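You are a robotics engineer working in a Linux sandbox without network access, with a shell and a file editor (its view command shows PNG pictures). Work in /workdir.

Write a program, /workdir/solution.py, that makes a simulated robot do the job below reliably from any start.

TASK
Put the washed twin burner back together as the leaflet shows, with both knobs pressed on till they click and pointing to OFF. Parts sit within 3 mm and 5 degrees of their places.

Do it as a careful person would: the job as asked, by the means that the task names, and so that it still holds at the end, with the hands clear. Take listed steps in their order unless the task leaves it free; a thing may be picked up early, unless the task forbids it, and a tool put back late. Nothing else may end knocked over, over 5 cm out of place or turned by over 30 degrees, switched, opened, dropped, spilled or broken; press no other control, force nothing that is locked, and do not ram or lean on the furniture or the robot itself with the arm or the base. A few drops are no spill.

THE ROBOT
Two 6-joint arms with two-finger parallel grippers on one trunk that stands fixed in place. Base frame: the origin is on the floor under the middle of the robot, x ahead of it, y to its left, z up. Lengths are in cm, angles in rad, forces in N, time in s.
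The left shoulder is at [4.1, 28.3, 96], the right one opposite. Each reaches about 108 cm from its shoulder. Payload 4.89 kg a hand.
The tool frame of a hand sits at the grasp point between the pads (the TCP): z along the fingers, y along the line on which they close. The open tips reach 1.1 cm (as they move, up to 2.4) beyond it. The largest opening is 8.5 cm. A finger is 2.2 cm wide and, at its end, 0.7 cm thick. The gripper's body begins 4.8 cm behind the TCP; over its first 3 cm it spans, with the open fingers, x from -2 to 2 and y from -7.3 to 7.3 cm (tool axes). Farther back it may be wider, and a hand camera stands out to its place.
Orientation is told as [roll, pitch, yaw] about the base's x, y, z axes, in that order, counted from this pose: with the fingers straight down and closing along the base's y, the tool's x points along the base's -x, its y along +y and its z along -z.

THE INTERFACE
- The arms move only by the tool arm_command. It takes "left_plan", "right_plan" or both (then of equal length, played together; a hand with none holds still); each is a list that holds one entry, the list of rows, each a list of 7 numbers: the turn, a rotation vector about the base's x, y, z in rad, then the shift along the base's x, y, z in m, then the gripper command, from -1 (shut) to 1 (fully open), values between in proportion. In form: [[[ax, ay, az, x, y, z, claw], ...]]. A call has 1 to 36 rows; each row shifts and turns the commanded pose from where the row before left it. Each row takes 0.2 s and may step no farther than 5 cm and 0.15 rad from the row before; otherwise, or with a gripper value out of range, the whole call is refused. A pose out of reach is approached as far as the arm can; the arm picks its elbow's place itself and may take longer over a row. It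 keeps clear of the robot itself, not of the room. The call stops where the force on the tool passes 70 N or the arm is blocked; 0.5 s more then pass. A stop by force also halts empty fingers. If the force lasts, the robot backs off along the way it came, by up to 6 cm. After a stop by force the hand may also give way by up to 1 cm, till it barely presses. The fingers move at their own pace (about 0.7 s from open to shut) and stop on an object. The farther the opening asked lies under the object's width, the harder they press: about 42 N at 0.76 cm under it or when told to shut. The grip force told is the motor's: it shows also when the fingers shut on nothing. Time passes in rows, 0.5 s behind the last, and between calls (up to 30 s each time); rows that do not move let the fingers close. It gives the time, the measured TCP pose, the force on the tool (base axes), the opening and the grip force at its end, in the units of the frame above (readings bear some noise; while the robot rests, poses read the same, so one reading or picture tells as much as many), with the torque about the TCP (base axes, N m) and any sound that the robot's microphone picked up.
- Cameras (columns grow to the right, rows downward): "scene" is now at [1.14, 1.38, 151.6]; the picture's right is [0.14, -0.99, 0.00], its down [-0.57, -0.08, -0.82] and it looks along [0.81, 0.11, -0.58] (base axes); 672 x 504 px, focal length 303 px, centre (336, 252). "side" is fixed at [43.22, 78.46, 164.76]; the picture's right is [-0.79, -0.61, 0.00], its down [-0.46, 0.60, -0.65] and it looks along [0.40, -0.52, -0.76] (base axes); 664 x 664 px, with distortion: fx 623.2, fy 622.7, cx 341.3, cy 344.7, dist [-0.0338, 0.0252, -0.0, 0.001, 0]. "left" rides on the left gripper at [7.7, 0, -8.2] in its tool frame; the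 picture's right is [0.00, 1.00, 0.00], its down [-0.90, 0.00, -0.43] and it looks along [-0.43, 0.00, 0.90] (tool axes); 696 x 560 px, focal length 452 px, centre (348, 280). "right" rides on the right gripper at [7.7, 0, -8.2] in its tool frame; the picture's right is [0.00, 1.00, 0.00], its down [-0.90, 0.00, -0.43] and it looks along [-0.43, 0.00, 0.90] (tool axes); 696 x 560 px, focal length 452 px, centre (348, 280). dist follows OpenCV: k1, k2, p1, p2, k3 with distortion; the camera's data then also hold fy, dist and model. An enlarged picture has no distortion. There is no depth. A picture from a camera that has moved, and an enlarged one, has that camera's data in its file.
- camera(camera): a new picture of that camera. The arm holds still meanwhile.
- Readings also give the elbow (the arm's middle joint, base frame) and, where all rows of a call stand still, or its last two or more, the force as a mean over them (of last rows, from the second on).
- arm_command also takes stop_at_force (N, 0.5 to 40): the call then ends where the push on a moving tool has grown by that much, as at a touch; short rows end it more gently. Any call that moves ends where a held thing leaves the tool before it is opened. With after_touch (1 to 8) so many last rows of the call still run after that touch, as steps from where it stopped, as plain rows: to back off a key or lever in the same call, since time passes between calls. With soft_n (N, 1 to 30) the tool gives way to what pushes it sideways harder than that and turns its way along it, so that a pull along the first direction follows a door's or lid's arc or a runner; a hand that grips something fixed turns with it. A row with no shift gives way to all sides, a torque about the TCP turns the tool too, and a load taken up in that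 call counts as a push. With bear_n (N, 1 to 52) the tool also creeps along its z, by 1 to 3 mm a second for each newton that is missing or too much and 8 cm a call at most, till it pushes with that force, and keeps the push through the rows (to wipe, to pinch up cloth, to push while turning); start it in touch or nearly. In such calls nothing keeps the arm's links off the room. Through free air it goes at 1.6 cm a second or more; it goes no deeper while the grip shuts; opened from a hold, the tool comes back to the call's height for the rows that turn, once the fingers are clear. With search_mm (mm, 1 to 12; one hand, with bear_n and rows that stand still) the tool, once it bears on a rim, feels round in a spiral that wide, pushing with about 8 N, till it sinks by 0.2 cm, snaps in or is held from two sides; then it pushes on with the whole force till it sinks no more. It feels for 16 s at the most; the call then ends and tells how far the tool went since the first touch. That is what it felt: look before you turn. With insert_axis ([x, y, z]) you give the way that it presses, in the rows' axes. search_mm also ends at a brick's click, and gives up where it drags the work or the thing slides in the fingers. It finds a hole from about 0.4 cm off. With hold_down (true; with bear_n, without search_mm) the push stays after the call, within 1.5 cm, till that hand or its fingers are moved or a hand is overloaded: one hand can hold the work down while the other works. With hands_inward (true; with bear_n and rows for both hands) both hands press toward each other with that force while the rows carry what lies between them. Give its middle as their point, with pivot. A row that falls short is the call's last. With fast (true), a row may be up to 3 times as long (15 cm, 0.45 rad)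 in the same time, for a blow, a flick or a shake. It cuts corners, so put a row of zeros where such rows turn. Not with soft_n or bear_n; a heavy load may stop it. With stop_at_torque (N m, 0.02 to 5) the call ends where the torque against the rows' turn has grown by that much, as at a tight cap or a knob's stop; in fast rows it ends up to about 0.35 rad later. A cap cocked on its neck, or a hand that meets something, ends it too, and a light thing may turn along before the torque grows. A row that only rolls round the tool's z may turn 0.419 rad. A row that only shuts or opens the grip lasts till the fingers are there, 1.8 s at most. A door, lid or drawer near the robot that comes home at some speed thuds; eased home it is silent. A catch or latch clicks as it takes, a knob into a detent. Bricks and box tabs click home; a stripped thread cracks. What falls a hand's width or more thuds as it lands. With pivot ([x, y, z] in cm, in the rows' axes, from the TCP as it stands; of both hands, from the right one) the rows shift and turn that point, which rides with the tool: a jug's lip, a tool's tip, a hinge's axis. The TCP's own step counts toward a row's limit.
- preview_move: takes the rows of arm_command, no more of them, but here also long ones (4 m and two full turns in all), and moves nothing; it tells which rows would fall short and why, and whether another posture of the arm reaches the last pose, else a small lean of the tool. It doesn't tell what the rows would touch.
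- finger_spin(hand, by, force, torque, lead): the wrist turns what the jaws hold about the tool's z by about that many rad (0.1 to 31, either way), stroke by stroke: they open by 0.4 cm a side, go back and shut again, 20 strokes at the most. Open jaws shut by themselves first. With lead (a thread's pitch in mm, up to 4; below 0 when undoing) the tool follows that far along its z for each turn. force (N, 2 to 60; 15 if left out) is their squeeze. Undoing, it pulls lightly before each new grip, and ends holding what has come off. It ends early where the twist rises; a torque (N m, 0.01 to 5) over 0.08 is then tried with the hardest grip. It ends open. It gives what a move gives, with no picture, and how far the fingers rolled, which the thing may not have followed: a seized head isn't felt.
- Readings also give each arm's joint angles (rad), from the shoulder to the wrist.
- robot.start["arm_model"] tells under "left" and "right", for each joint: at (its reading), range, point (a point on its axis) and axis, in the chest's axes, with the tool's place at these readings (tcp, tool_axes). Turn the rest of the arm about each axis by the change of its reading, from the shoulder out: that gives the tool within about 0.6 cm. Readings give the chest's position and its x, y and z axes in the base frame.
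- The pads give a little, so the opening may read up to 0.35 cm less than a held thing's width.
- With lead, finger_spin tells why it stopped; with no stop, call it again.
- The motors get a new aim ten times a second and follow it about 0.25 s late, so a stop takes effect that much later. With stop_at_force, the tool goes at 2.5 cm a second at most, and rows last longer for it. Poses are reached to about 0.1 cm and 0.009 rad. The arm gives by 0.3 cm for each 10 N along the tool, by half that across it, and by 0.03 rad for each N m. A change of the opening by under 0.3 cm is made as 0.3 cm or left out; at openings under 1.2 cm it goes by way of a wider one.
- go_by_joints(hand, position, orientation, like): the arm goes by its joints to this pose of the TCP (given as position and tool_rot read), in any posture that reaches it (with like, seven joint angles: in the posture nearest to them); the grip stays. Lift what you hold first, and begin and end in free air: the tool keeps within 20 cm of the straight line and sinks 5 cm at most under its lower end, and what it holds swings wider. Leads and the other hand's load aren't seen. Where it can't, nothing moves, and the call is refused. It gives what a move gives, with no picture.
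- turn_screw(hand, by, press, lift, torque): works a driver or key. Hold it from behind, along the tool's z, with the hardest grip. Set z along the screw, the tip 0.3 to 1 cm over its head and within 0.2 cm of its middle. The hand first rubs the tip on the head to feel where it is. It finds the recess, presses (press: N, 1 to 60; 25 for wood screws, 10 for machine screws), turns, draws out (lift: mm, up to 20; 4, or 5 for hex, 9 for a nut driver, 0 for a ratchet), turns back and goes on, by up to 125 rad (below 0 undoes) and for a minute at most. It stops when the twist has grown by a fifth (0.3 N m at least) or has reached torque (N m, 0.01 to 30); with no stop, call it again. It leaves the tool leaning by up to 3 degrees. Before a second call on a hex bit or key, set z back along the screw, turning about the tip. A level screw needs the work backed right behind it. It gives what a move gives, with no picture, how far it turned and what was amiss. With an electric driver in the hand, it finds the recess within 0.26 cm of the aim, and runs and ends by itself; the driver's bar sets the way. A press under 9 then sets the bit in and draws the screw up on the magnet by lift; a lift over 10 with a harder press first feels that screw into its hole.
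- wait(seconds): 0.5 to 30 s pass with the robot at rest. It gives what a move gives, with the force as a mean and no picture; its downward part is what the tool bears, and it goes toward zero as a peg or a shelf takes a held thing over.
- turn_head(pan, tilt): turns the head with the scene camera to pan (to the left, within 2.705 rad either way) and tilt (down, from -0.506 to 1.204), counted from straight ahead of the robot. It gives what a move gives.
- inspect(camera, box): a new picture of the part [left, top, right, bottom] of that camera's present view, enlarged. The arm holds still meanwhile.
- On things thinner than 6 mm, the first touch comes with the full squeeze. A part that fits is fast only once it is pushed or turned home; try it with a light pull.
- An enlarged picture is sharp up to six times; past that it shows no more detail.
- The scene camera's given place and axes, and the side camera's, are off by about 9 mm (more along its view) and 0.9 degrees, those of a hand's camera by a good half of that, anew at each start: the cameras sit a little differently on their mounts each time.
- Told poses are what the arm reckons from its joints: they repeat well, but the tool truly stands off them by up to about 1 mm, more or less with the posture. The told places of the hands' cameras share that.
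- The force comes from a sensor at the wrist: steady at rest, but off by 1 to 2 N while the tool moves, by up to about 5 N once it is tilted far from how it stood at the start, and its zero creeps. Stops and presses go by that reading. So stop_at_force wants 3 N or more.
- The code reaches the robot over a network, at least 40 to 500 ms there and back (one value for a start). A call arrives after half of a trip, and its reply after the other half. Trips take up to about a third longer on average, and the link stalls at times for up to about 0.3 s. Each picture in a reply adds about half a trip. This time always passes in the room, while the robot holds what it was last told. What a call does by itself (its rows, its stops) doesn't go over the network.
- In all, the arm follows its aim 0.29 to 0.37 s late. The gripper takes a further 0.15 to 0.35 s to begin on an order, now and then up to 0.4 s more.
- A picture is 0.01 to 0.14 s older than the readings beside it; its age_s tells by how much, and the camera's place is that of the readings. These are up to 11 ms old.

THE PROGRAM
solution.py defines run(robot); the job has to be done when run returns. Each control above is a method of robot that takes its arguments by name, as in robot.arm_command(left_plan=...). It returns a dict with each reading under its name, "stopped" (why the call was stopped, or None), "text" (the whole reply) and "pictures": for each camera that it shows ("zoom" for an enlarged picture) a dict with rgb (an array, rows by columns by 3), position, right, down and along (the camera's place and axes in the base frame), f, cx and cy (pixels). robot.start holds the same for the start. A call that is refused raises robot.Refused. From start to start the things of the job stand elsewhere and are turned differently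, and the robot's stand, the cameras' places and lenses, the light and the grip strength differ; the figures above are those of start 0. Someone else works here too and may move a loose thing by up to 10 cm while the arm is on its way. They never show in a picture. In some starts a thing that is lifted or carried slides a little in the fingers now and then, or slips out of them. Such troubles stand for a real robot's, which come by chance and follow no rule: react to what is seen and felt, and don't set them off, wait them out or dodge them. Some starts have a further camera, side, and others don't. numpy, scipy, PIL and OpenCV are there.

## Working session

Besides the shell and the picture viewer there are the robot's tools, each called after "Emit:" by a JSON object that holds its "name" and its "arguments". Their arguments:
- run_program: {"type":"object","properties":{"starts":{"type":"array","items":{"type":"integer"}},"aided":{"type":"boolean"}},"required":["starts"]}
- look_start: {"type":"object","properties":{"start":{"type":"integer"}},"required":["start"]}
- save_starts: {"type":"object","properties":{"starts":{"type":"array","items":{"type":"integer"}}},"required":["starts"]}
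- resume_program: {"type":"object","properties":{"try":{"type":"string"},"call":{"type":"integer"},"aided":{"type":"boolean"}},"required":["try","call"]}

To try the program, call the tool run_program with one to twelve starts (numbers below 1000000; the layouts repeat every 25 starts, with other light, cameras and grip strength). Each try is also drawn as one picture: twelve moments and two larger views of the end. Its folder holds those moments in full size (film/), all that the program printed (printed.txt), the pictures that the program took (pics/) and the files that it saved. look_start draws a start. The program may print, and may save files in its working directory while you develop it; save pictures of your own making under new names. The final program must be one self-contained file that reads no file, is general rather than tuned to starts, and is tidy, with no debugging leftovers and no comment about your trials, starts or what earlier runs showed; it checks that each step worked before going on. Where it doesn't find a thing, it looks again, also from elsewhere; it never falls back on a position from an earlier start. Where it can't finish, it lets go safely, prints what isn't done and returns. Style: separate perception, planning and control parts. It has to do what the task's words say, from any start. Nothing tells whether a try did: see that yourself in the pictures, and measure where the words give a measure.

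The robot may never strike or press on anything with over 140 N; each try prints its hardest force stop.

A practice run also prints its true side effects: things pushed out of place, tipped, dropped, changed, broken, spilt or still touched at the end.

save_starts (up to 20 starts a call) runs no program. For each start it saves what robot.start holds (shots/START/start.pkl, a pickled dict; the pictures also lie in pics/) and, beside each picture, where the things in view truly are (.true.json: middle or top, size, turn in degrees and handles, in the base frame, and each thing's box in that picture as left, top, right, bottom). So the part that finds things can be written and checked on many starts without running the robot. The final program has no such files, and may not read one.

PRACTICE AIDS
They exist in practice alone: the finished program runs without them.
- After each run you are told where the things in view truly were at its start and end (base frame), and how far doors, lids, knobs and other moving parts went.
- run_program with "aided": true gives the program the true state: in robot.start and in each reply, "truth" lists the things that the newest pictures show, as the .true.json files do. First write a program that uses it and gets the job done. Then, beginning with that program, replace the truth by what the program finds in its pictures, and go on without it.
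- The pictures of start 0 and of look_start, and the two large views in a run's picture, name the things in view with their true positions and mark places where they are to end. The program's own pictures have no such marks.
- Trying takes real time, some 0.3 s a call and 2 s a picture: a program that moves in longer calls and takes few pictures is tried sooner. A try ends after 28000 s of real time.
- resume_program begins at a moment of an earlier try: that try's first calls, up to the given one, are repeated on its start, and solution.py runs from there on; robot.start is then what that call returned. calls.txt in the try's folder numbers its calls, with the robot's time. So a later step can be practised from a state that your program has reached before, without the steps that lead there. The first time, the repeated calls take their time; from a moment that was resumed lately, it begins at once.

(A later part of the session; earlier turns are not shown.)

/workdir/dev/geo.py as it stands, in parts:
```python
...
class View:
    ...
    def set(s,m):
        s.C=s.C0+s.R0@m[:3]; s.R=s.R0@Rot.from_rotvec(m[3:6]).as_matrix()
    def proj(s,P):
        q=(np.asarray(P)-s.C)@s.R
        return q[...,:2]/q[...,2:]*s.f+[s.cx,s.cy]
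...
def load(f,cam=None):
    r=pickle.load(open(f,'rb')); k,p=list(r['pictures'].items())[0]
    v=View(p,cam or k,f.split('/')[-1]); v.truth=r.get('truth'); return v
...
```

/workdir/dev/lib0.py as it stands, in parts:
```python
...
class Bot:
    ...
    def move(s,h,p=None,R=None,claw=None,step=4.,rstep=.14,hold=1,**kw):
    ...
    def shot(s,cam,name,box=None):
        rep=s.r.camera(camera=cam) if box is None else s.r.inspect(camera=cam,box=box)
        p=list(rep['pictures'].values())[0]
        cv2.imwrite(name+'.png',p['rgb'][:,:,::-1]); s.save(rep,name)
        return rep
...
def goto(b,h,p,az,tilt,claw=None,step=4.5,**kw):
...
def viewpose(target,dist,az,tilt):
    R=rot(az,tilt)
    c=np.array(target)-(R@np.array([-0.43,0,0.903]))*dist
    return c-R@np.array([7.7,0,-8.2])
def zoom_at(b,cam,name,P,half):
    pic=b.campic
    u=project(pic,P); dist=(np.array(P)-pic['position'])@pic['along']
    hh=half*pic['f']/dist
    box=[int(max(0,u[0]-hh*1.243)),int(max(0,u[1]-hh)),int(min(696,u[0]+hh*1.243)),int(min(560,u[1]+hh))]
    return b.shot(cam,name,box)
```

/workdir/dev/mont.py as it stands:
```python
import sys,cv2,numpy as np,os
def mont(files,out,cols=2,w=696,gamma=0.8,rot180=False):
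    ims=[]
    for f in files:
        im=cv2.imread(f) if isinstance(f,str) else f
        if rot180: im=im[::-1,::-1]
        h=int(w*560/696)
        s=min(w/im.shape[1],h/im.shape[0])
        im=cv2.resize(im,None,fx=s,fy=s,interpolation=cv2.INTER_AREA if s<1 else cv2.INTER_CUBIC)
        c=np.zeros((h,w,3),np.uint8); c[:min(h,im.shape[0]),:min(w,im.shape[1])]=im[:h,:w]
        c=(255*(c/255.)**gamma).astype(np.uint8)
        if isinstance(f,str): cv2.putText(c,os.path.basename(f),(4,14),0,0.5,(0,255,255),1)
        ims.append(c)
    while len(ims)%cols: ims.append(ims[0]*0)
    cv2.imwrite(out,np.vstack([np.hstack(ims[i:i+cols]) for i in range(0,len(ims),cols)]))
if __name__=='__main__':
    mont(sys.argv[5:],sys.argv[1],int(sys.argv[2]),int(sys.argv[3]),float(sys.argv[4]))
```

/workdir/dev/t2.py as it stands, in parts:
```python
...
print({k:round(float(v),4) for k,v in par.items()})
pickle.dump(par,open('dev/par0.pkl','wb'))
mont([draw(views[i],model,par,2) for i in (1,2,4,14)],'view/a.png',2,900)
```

View /workdir/view/a.png

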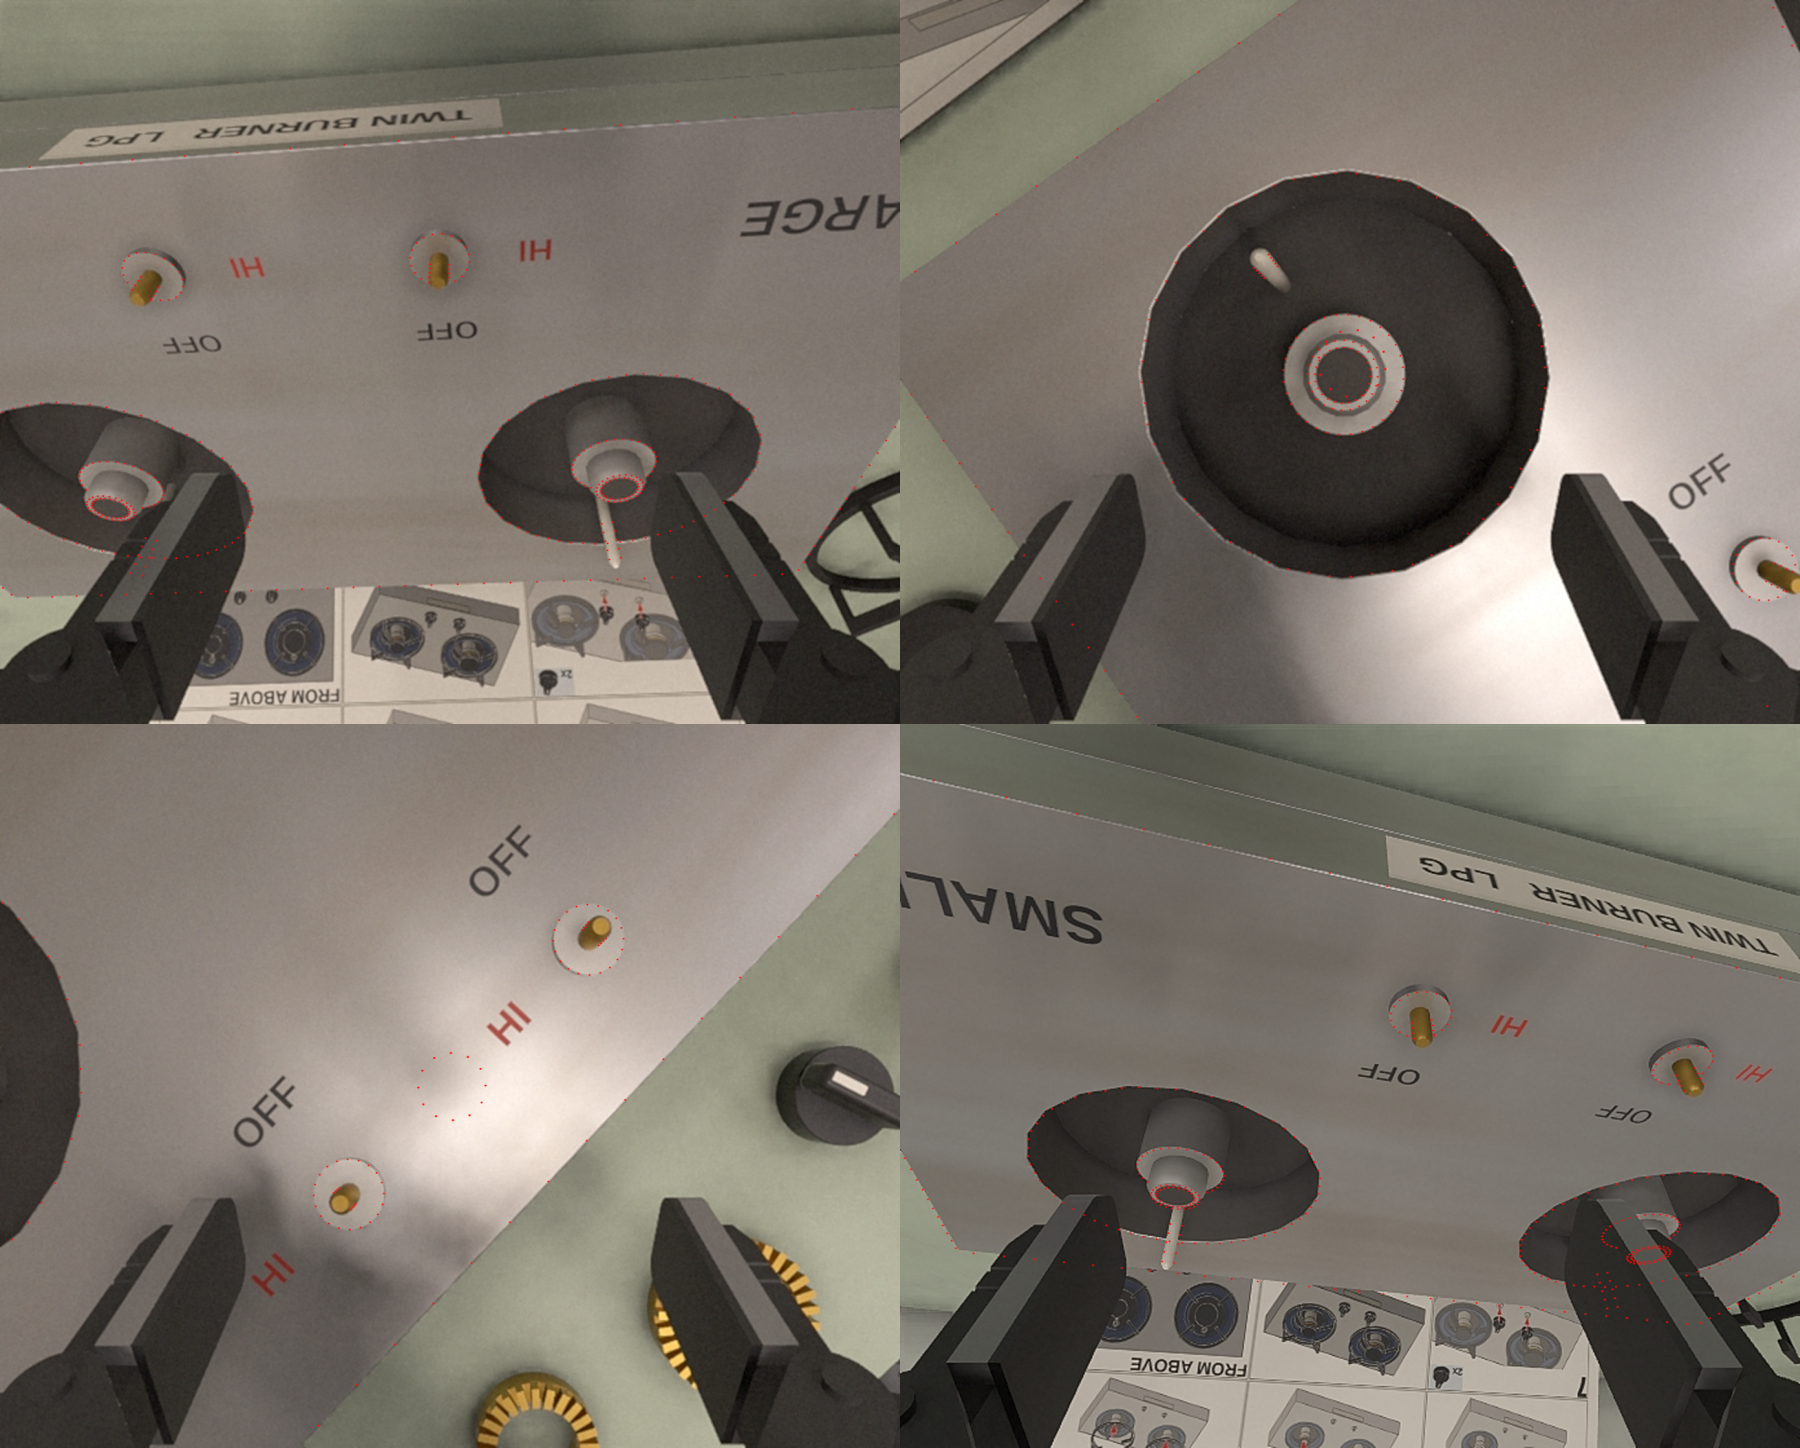

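```bash
cd /workdir; cat dev/lib0.py > solution.py; cat >> solution.py <<'E'
def tip(g): return 1.1+math.sqrt(5.75**2-(3.7-(8.53-g)/2)**2)-4.4
def run(robot):
    b=Bot(robot)
    T=robot.start['truth']
    def look(h,name,P,half,dist,az,tilt):
        goto(b,h,viewpose(P,dist,az,tilt),az,tilt)
        b.campic=robot.camera(camera=h)['pictures'][h] if not hasattr(b,'campic') or True else None
        zoom_at(b,h,name,P,half)
    goto(b,'right',[50,-20,95],0,-0.5)
    look('right','sbh_side',[67.6,-8.9,75.4],3,22,0,-1.1)
    look('right','bk_side',[69.1,-2.2,75.4],2.2,24,0,-1.1)
    look('right','dp_side',[68.1,-29.8,75.0],6.5,26,0,-1.12)
    goto(b,'right',[55,-20,90],0,-0.5)
    look('right','sbh_obl',[67.6,-8.9,75.4],4,22,0,-0.3)
    look('right','sbh_top',[67.6,-8.9,75.4],4,22,0,0.44)
    look('right','dp_top',[68.1,-29.8,75.0],8,26,0,0.44)
    look('right','dp_obl',[68.1,-29.8,75.0],7.5,26,0,-0.2)
    goto(b,'right',[80,-30,95],0,0)
    look('right','rps_obl',[99.4,-30.8,76.4],9,28,0,-0.4)
    goto(b,'right',[80,-30,95],0,0)
    look('right','rps_top',[99.4,-30.8,76.4],9,28,-2.6,0.44)
    look('right','sbc_top',[85.8,-25.5,75],3,22,-2.6,0.44)
    goto(b,'right',[55,-20,100],0,0)
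    goto(b,'left',[50,20,95],0,-0.5)
    look('left','lbh_side',[68,29.9,75.4],3.5,22,0,-1.1)
    look('left','lfr_side',[65.8,6.1,74.6],3,22,0,-1.1)
    goto(b,'left',[55,20,95],0,0)
    # right camera looks along +y at the held part
    goto(b,'right',[55,-12,104],math.pi/2,-1.127)
    b.campic=robot.camera(camera='right')['pictures']['right']
    for nm,c,w,az in [('lbh',[68,29.9],5.8,math.pi/2),('lbc',[87.7,39.1],5.8,0),('lfr',[65.8,6.1],5.8,0),('bk',[67.8,22],3.6,math.radians(-15))]:
        if nm=='lbh': c=[67.95,29.1]
        z=74+tip(w)+{'lbh':0.8,'lbc':0.8,'lfr':0.2,'bk':0.3}[nm]
        goto(b,'left',[*c,90],az,0,claw=(w+1.5)/8.53*2-1)
        goto(b,'left',[*c,z],az,0)
        r0=robot.wait(seconds=2)
        b.move('left',claw=-1,hold=4)
        goto(b,'left',[*c,90],az,0)
        r=robot.wait(seconds=2); print('weight',nm,r0['left_force'],r['left_force'],r['left_gripper_force'])
        b.shot('left',nm+'_inhand')
        P=np.array([55,6,100.5])
        goto(b,'left',[55,6,102],math.pi/2*0,0)
        goto(b,'left',[55,6,102],-math.pi/2,0)
        zoom_at(b,'right',nm+'_heldside',P,3.2)
        goto(b,'left',[55,6,102],-math.pi/2,-0.8)
        zoom_at(b,'right',nm+'_under',[55,5,101],3.5)
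        goto(b,'left',[55,6,102],-math.pi/2,-1.4)
        zoom_at(b,'right',nm+'_under2',[55,4.5,102],3.8)
        goto(b,'left',[55,6,102],-math.pi/2,0)
        goto(b,'left',[*c,90],az,0)
        goto(b,'left',[*c,z+0.05],az,0)
        b.move('left',claw=(w+1.5)/8.53*2-1,hold=4)
        goto(b,'left',[*c,90],az,0)
E
```

```text
(no output)
```

Emit:
{"name": "run_program", "arguments": {"starts": [0], "aided": true}}

```text
start 0: the program ran to its end; ended at 199 s after 121 calls; force stops 2, the hardest at 70 N; side effects: none; picture: runs/006_start0/film.png
truly, at the start (base frame, cm): twin burner middle [87.9, 7.9, 78.7], turned -86.0 degrees; drip pan middle [68.5, 48.8, 75.0], turned 47.0 degrees; large burner head middle [68.0, 29.9, 75.4], turned 4.0 degrees; large flame ring middle [65.8, 6.1, 74.6], turned 19.0 degrees; large burner cap middle [87.7, 39.1, 74.7], turned -99.0 degrees; round pan stand middle [105.3, 45.6, 76.4], turned 105.0 degrees; drip pan middle [68.1, -29.8, 75.0], turned -124.0 degrees; small burner head middle [67.6, -8.9, 75.4], turned 92.0 degrees; small flame ring middle [67.2, 14.5, 74.6], turned 20.0 degrees; small burner cap middle [85.8, -25.5, 74.7], turned -37.0 degrees; round pan stand middle [99.4, -30.8, 76.4], turned 178.0 degrees; burner knob middle [67.8, 22.0, 75.4], turned -105.0 degrees; burner knob middle [69.1, -2.2, 75.4], turned -70.0 degrees
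truly, at the end (base frame, cm): twin burner middle [87.9, 7.9, 78.7], turned -86.0 degrees; drip pan middle [68.5, 48.8, 75.0], turned 47.0 degrees; large burner head middle [67.9, 29.9, 75.4], turned 3.0 degrees; large flame ring middle [65.6, 6.1, 74.6], turned 19.0 degrees; large burner cap middle [87.6, 39.1, 74.7], turned -99.0 degrees; round pan stand middle [105.3, 45.6, 76.4], turned 105.0 degrees; drip pan middle [68.1, -29.8, 75.0], turned -124.0 degrees; small burner head middle [67.6, -8.9, 75.4], turned 92.0 degrees; small flame ring middle [67.2, 14.5, 74.6], turned 20.0 degrees; small burner cap middle [85.8, -25.5, 74.7], turned -37.0 degrees; round pan stand middle [99.4, -30.8, 76.4], turned 178.0 degrees; burner knob middle [67.5, 22.1, 75.4], turned -104.0 degrees; burner knob middle [69.1, -2.2, 75.4], turned -70.0 degrees
err [0.05 0.02 0.06] [ 0.     0.    -0.002] F [-0.2, 0.4, -0.9] gap 5.81 q7 -1.162 t 155.9 None
left [65.8  6.1 90. ] 0 0 ik [61.22  0.35] err [ 0.06  0.06 -0.14] [-0.007  0.     0.   ] F [-1.4, 0.5, -0.7] gap 5.81 q7 0.346 t 159.1 None
left [65.8  6.1 76.2] 0 0 ik [58.61  0.35] err [-0.11 -0.02  0.04] [ 0.005 -0.004  0.   ] F [-0.3, -0.3, -0.9] gap 5.81 q7 0.351 t 160.7 None
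left -> [65.69  6.08 76.24] at [65.7   6.07 76.22] [ 0.005 -0.004  0.   ] F [-0.4, -0.3, 0.2] gap 7.28 None []
left [65.8  6.1 90. ] 0 0 ik [61.22  0.35] err [0.06 0.01 0.04] [ 0.002  0.002 -0.   ] F [-0.8, 1.3, 0.1] gap 7.28 q7 0.347 t 164.8 None
left [67.8 22.  90. ] -0.26 0 ik [56.57 -0.16] err [-0.06  0.    0.  ] [0.001 0.002 0.002] F [-0.4, -0.4, 0.1] gap 5.07 q7 -0.155 t 166.5 None
left [67.8  22.   76.62] -0.26 0 ik [53.77 -0.16] err [-0.02 -0.11  0.41] [-0.009  0.002 -0.002] F [-2.9, -2.1, 10.3] gap 5.2 q7 -0.159 t 167.9 None
left -> [67.78 21.89 77.03] at [67.81 22.   76.75] [-0.003  0.    -0.264] F [0.9, 0.4, 4.0] gap 3.6 None []
left [67.8 22.  90. ] -0.26 0 ik [56.57 -0.16] err [-0.01  0.01 -0.12] [ 0.005 -0.001 -0.002] F [0.1, 0.7, -0.3] gap 3.6 q7 -0.155 t 174.5 None
weight bk [-2.0, -1.9, 9.8] [-0.1, 0.6, -0.4] 41.9
left [ 55.   6. 102.] 0.0 0 ik [57.82  0.41] err [-0.07 -0.06  0.02] [-0.004 -0.     0.005] F [0.6, -0.1, -0.1] gap 3.6 q7 0.417 t 179.5 None
left [ 55.   6. 102.] -1.57 0 ik [57.82 -1.16] err [ 0.09 -0.01  0.01] [-0.004  0.002 -0.   ] F [-0.7, -0.1, -0.1] gap 3.6 q7 -1.162 t 182.7 None
left [ 55.   6. 102.] -1.57 -0.8 ik [46.2  -1.42] err [-0.03 -0.08 -0.02] [ 0.003 -0.005  0.002] F [0.8, -2.0, -0.6] gap 3.6 q7 -1.415 t 185.0 None
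left [ 55.   6. 102.] -1.57 -1.4 ik [40.47 -1.72] err [ 0.05  0.08 -0.02] [-0.003  0.004 -0.001] F [0.9, -2.6, -0.7] gap 3.6 q7 -1.747 t 187.2 None
left [ 55.   6. 102.] -1.57 0 ik [57.82 -1.16] err [ 0.09 -0.08  0.01] [ 0.005 -0.002 -0.   ] F [-1.3, 0.2, -0.1] gap 3.6 q7 -1.157 t 190.6 None
left [67.8 22.  90. ] -0.26 0 ik [56.57 -0.16] err [-0.05  0.08 -0.06] [-0.007 -0.005 -0.   ] F [-0.8, 0.3, -0.1] gap 3.6 q7 -0.161 t 193.5 None
left [67.8  22.   76.67] -0.26 0 ik [53.78 -0.16] err [ 0.04 -0.05  0.11] [ 0.001  0.003 -0.001] F [-0.3, 0.0, 0.1] gap 3.6 q7 -0.157 t 194.9 None
left -> [67.84 21.95 76.78] at [67.82 21.95 76.77] [ 0.     0.003 -0.263] F [-0.6, -0.1, 0.3] gap 5.07 None []
left [67.8 22.  90. ] -0.26 0 ik [56.57 -0.16] err [-0.01  0.02 -0.02] [ 0.001  0.002 -0.001] F [-0.8, 0.4, -0.8] gap 5.07 q7 -0.157 t 198.8 None
```

```bash
cd /workdir; R=$(ls -d runs/*|tail -1); grep -E "weight|->" $R/printed.txt; grep -v None $R/printed.txt | head; python3 dev/mont.py view/a.png 3 640 0.6 $R/*_side.png $R/sbh_obl.png $R/sbh_top.png $R/rps*.png;  python3 dev/mont.py view/b.png 4 480 0.55 $R/{lbh,lbc,lfr,bk}_{inhand,heldside,under,under2}.png
```

```text
left -> [67.85 29.09 78.27] at [67.89 29.13 78.44] [ 0.002 -0.002  1.576] F [-2.2, 0.4, 4.8] gap 4.11 None []
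weight lbh [0.5, 0.3, 0.0] [-0.5, 0.5, -1.1] 41.6
left -> [67.98 29.05 78.44] at [67.98 29.05 78.44] [0.004 0.    1.567] F [-0.4, 0.9, 0.1] gap 7.31 None []
left -> [87.76 39.05 76.74] at [87.75 39.05 76.75] [ 0.002 -0.007  0.005] F [-1.3, 0.3, 0.1] gap 5.71 None []
weight lbc [-1.3, 0.2, 0.5] [-0.5, 0.1, -1.4] 41.5
left -> [87.65 39.09 76.76] at [87.64 39.08 76.76] [0.002 0.002 0.005] F [-0.3, 0.5, 0.1] gap 7.34 None []
left -> [65.81  6.09 76.17] at [65.81  6.1  76.16] [0.    0.    0.005] F [-0.4, 0.4, 0.4] gap 5.81 None []
weight lfr [-0.3, 0.3, 0.3] [-0.7, 0.9, -0.8] 41.3
left -> [65.69  6.08 76.24] at [65.7   6.07 76.22] [ 0.005 -0.004  0.   ] F [-0.4, -0.3, 0.2] gap 7.28 None []
left -> [67.78 21.89 77.03] at [67.81 22.   76.75] [-0.003  0.    -0.264] F [0.9, 0.4, 4.0] gap 3.6 None []
weight bk [-2.0, -1.9, 9.8] [-0.1, 0.6, -0.4] 41.9
left -> [67.84 21.95 76.78] at [67.82 21.95 76.77] [ 0.     0.003 -0.263] F [-0.6, -0.1, 0.3] gap 5.07 None []
left [67.95 29.1  76.75] 1.57 0 ik [52.08  1.56] err [-0.1  -0.01  1.52] [-0.     0.005  0.005] F [-10.4, -1.3, 14.0] gap 7.31 q7 1.567 t 58.0 stopped in row 3 (left hand): the force on the tool passed its limit at 70 N (the readings are from after the stop); the commanded pose is now the measured one
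weight lbh [0.5, 0.3, 0.0] [-0.5, 0.5, -1.1] 41.6
left [67.95 29.1  76.8 ] 1.57 0 ik [52.08  1.56] err [ 0.03 -0.05  1.64] [ 0.     0.004 -0.004] F [-0.7, 0.2, 1.2] gap 4.11 q7 1.56 t 89.0 stopped in row 3 (left hand): the force on the tool passed its limit at 70 N (the readings are from after the stop); the commanded pose is now the measured one
weight lbc [-1.3, 0.2, 0.5] [-0.5, 0.1, -1.4] 41.5
weight lfr [-0.3, 0.3, 0.3] [-0.7, 0.9, -0.8] 41.3
weight bk [-2.0, -1.9, 9.8] [-0.1, 0.6, -0.4] 41.9
```

View /workdir/view/a.png

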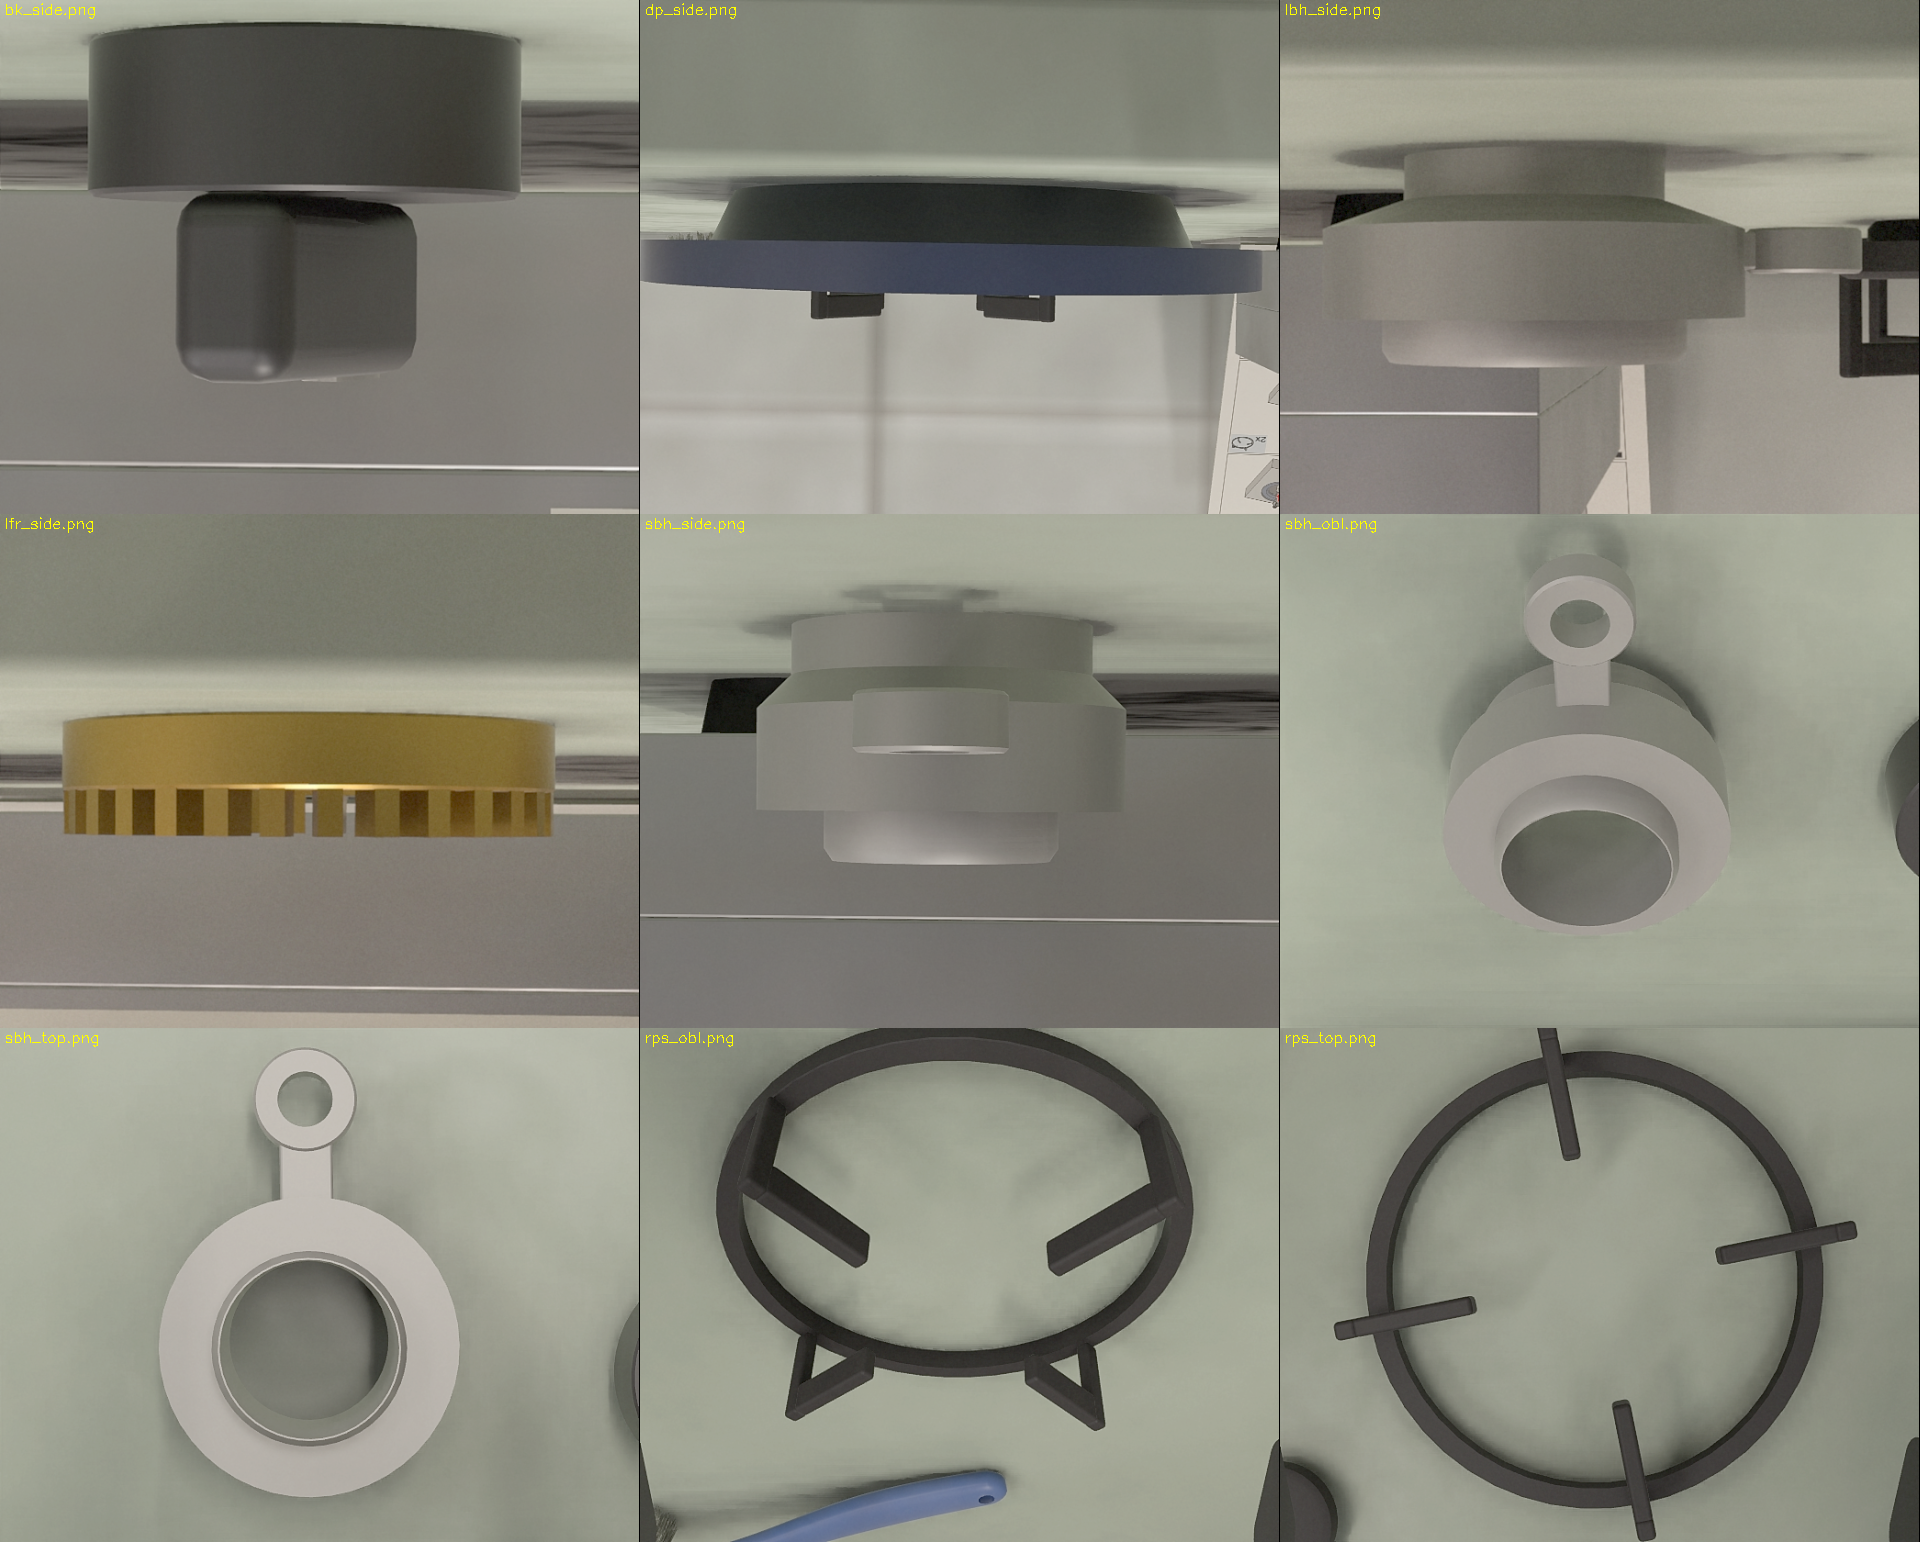

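View /workdir/view/b.png

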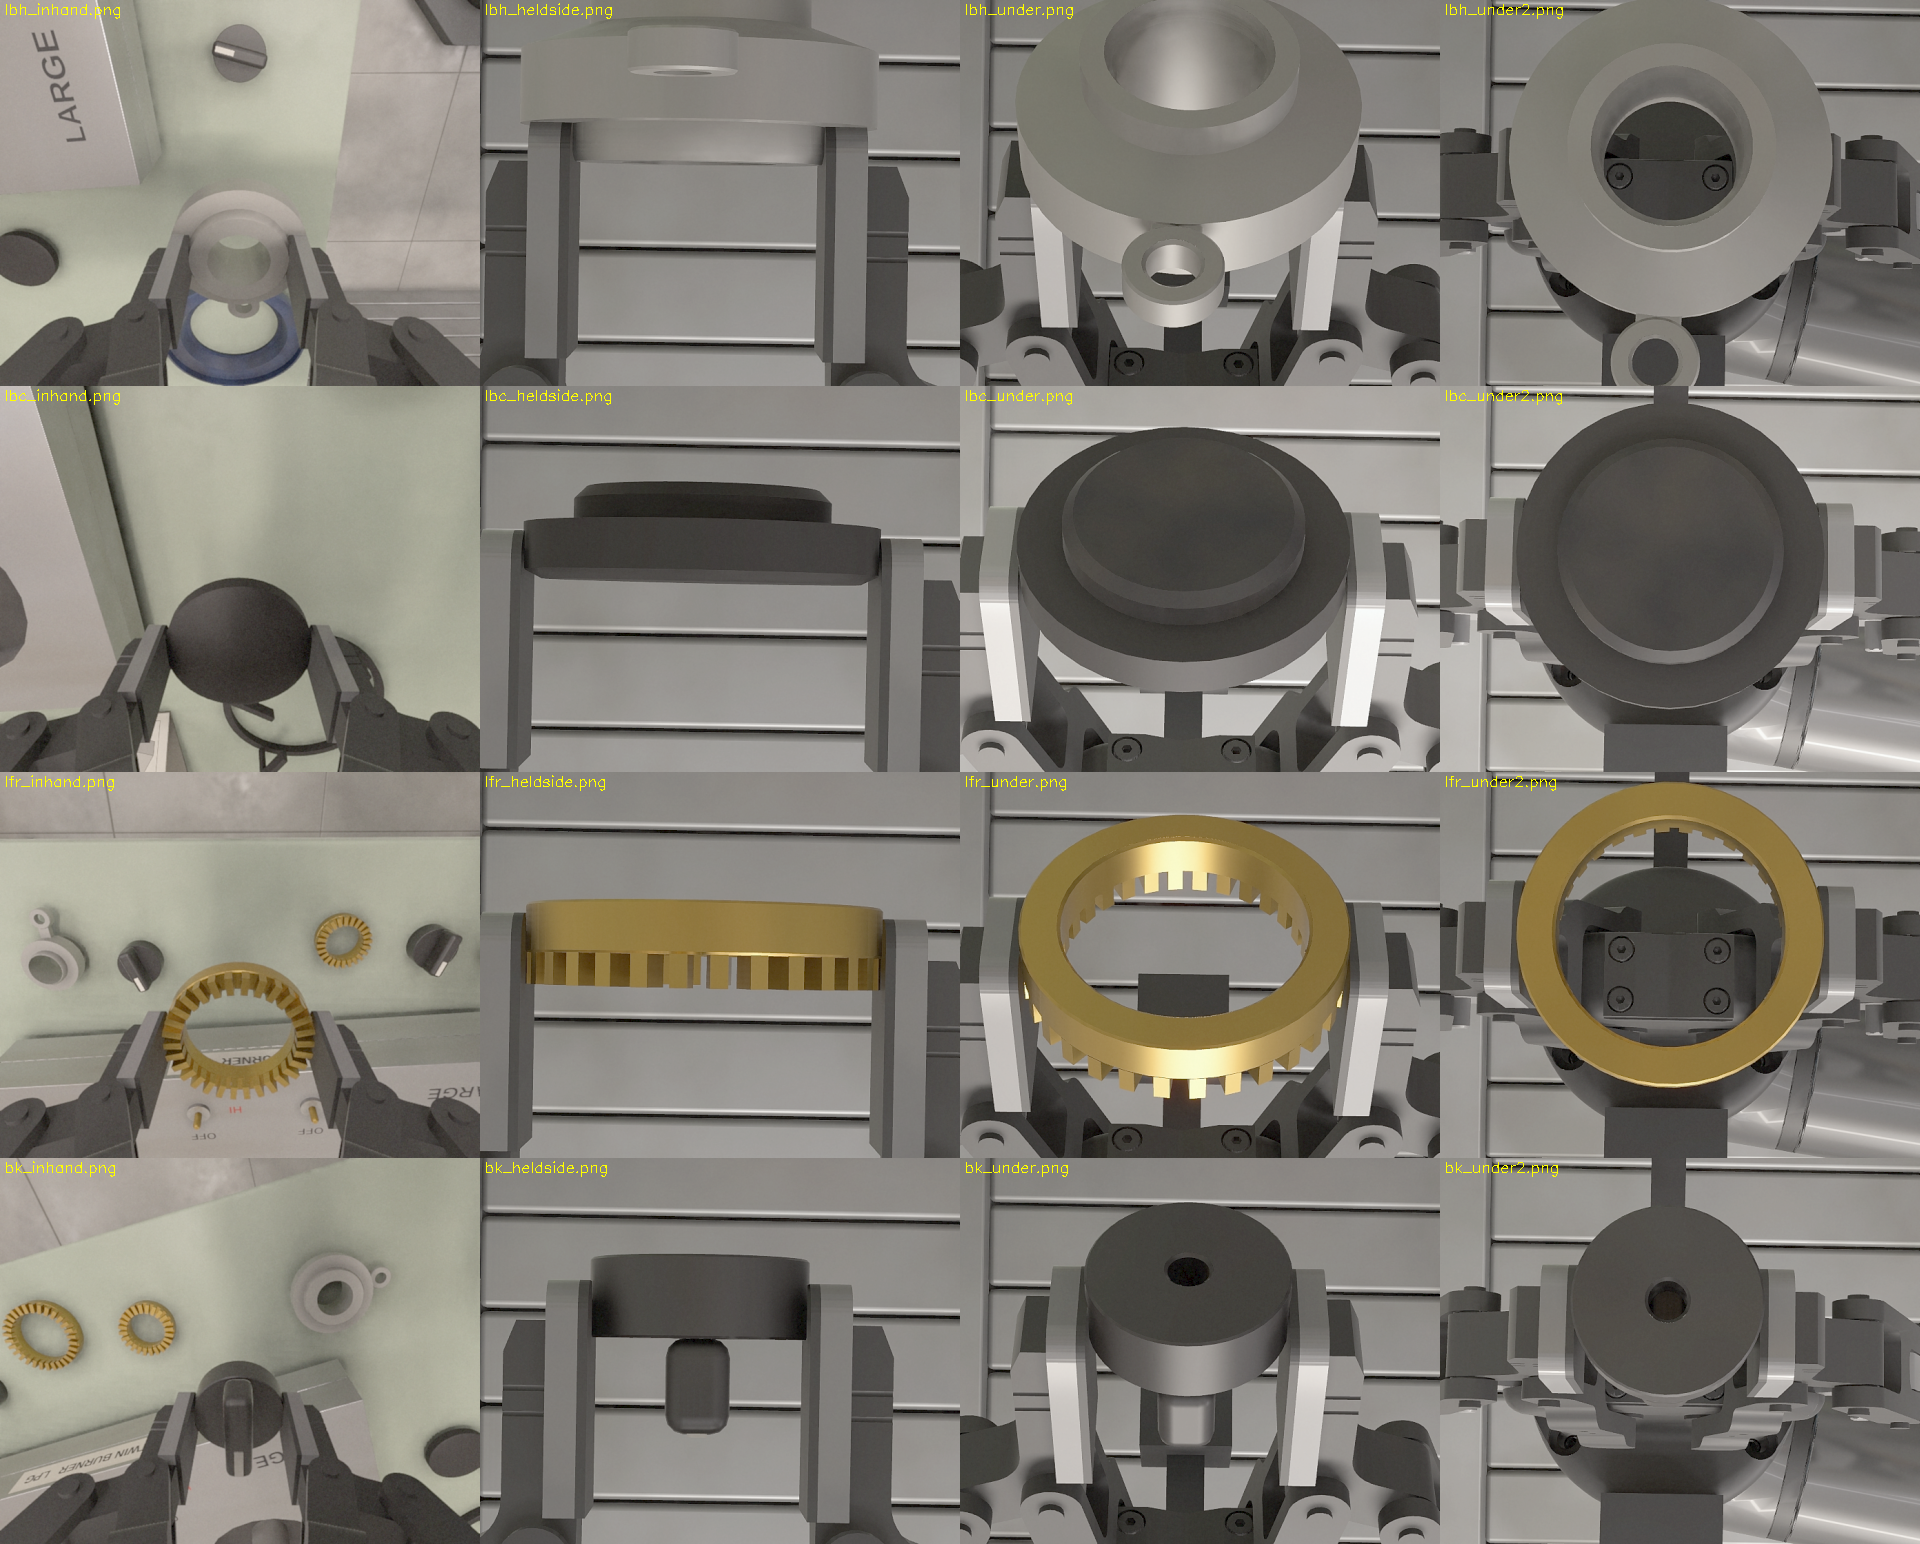

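```bash
cd /workdir; cat > dev/t3.py <<'E'
import sys,glob; sys.path.insert(0,'dev')
from geo import *
from mont import mont
cal=pickle.load(open('dev/par0.pkl','rb'))
def L(f,cam):
    v=load(f,cam); v.set(np.array([cal[f'{cam}{i}'] for i in range(6)])); return v
def side(v,c,half,z0,z1,res):
    d=np.array(c)-v.C[:2]; d/=np.linalg.norm(d); e=np.array([d[1],-d[0]])
    X,Z=np.meshgrid(np.arange(-half,half,res),np.arange(z1,z0,-res))
    P=np.stack([c[0]+e[0]*X,c[1]+e[1]*X,74+Z],-1); u=v.proj(P).astype(np.float32)
    im=cv2.remap(v.rgb,u[...,0],u[...,1],cv2.INTER_CUBIC)[:,:,::-1].copy()
    im=(255*(im/255.)**0.6).astype(np.uint8)
    for z in np.arange(0,z1,0.5): cv2.line(im,(0,int((z1-z)/res)),(im.shape[1],int((z1-z)/res)),(0,0,255) if z%1==0 else (0,160,255),1)
    for x in np.arange(-int(half),half,1): cv2.line(im,(int((x+half)/res),0),(int((x+half)/res),im.shape[0]),(255,0,0),1)
    return im
A='runs/004_start0/';B='runs/006_start0/'
r1=side(L(B+'dp_side.pkl','right'),[68.1,-29.8],8,-.5,3,0.01)
r2=np.hstack([side(L(B+'sbh_side.pkl','right'),[68.4,-8.87],4,-.5,3.2,0.01),side(L(B+'lbh_side.pkl','left'),[68.05,29.1],4,-.5,3.2,0.01)])
r3=np.hstack([side(L(B+'bk_side.pkl','right'),[69.1,-2.2],4,-.5,3.2,0.01),side(L(B+'lfr_side.pkl','left'),[65.8,6.1],4,-.5,3.2,0.01)])
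cv2.imwrite('view/a.png',np.vstack([r1,r2,r3]))
# radial profiles from the top views
def radial(v,c,z,rmax):
    r=np.arange(0,rmax,0.005); a=np.linspace(0,2*np.pi,360)
    P=np.stack([c[0]+r[None]*np.cos(a)[:,None],c[1]+r[None]*np.sin(a)[:,None],0*r[None]*a[:,None]+z],-1)
    u=v.proj(P).astype(np.float32); return cv2.remap(v.rgb,u[...,0],u[...,1],cv2.INTER_CUBIC)[:,:,::-1]
ims=[]
for f,cam in [(A+'dp_top.pkl','left'),(A+'dp_obl.pkl','left')]:
    im=cv2.imread(f.replace('pkl','png')); ims.append(im)
for f in ['dp_top','dp_obl']: ims.append(cv2.imread(B+f+'.png'))
mont(ims,'view/b.png',2,800,0.55)
E
python3 dev/t3.py
```

```text
(no output)
```

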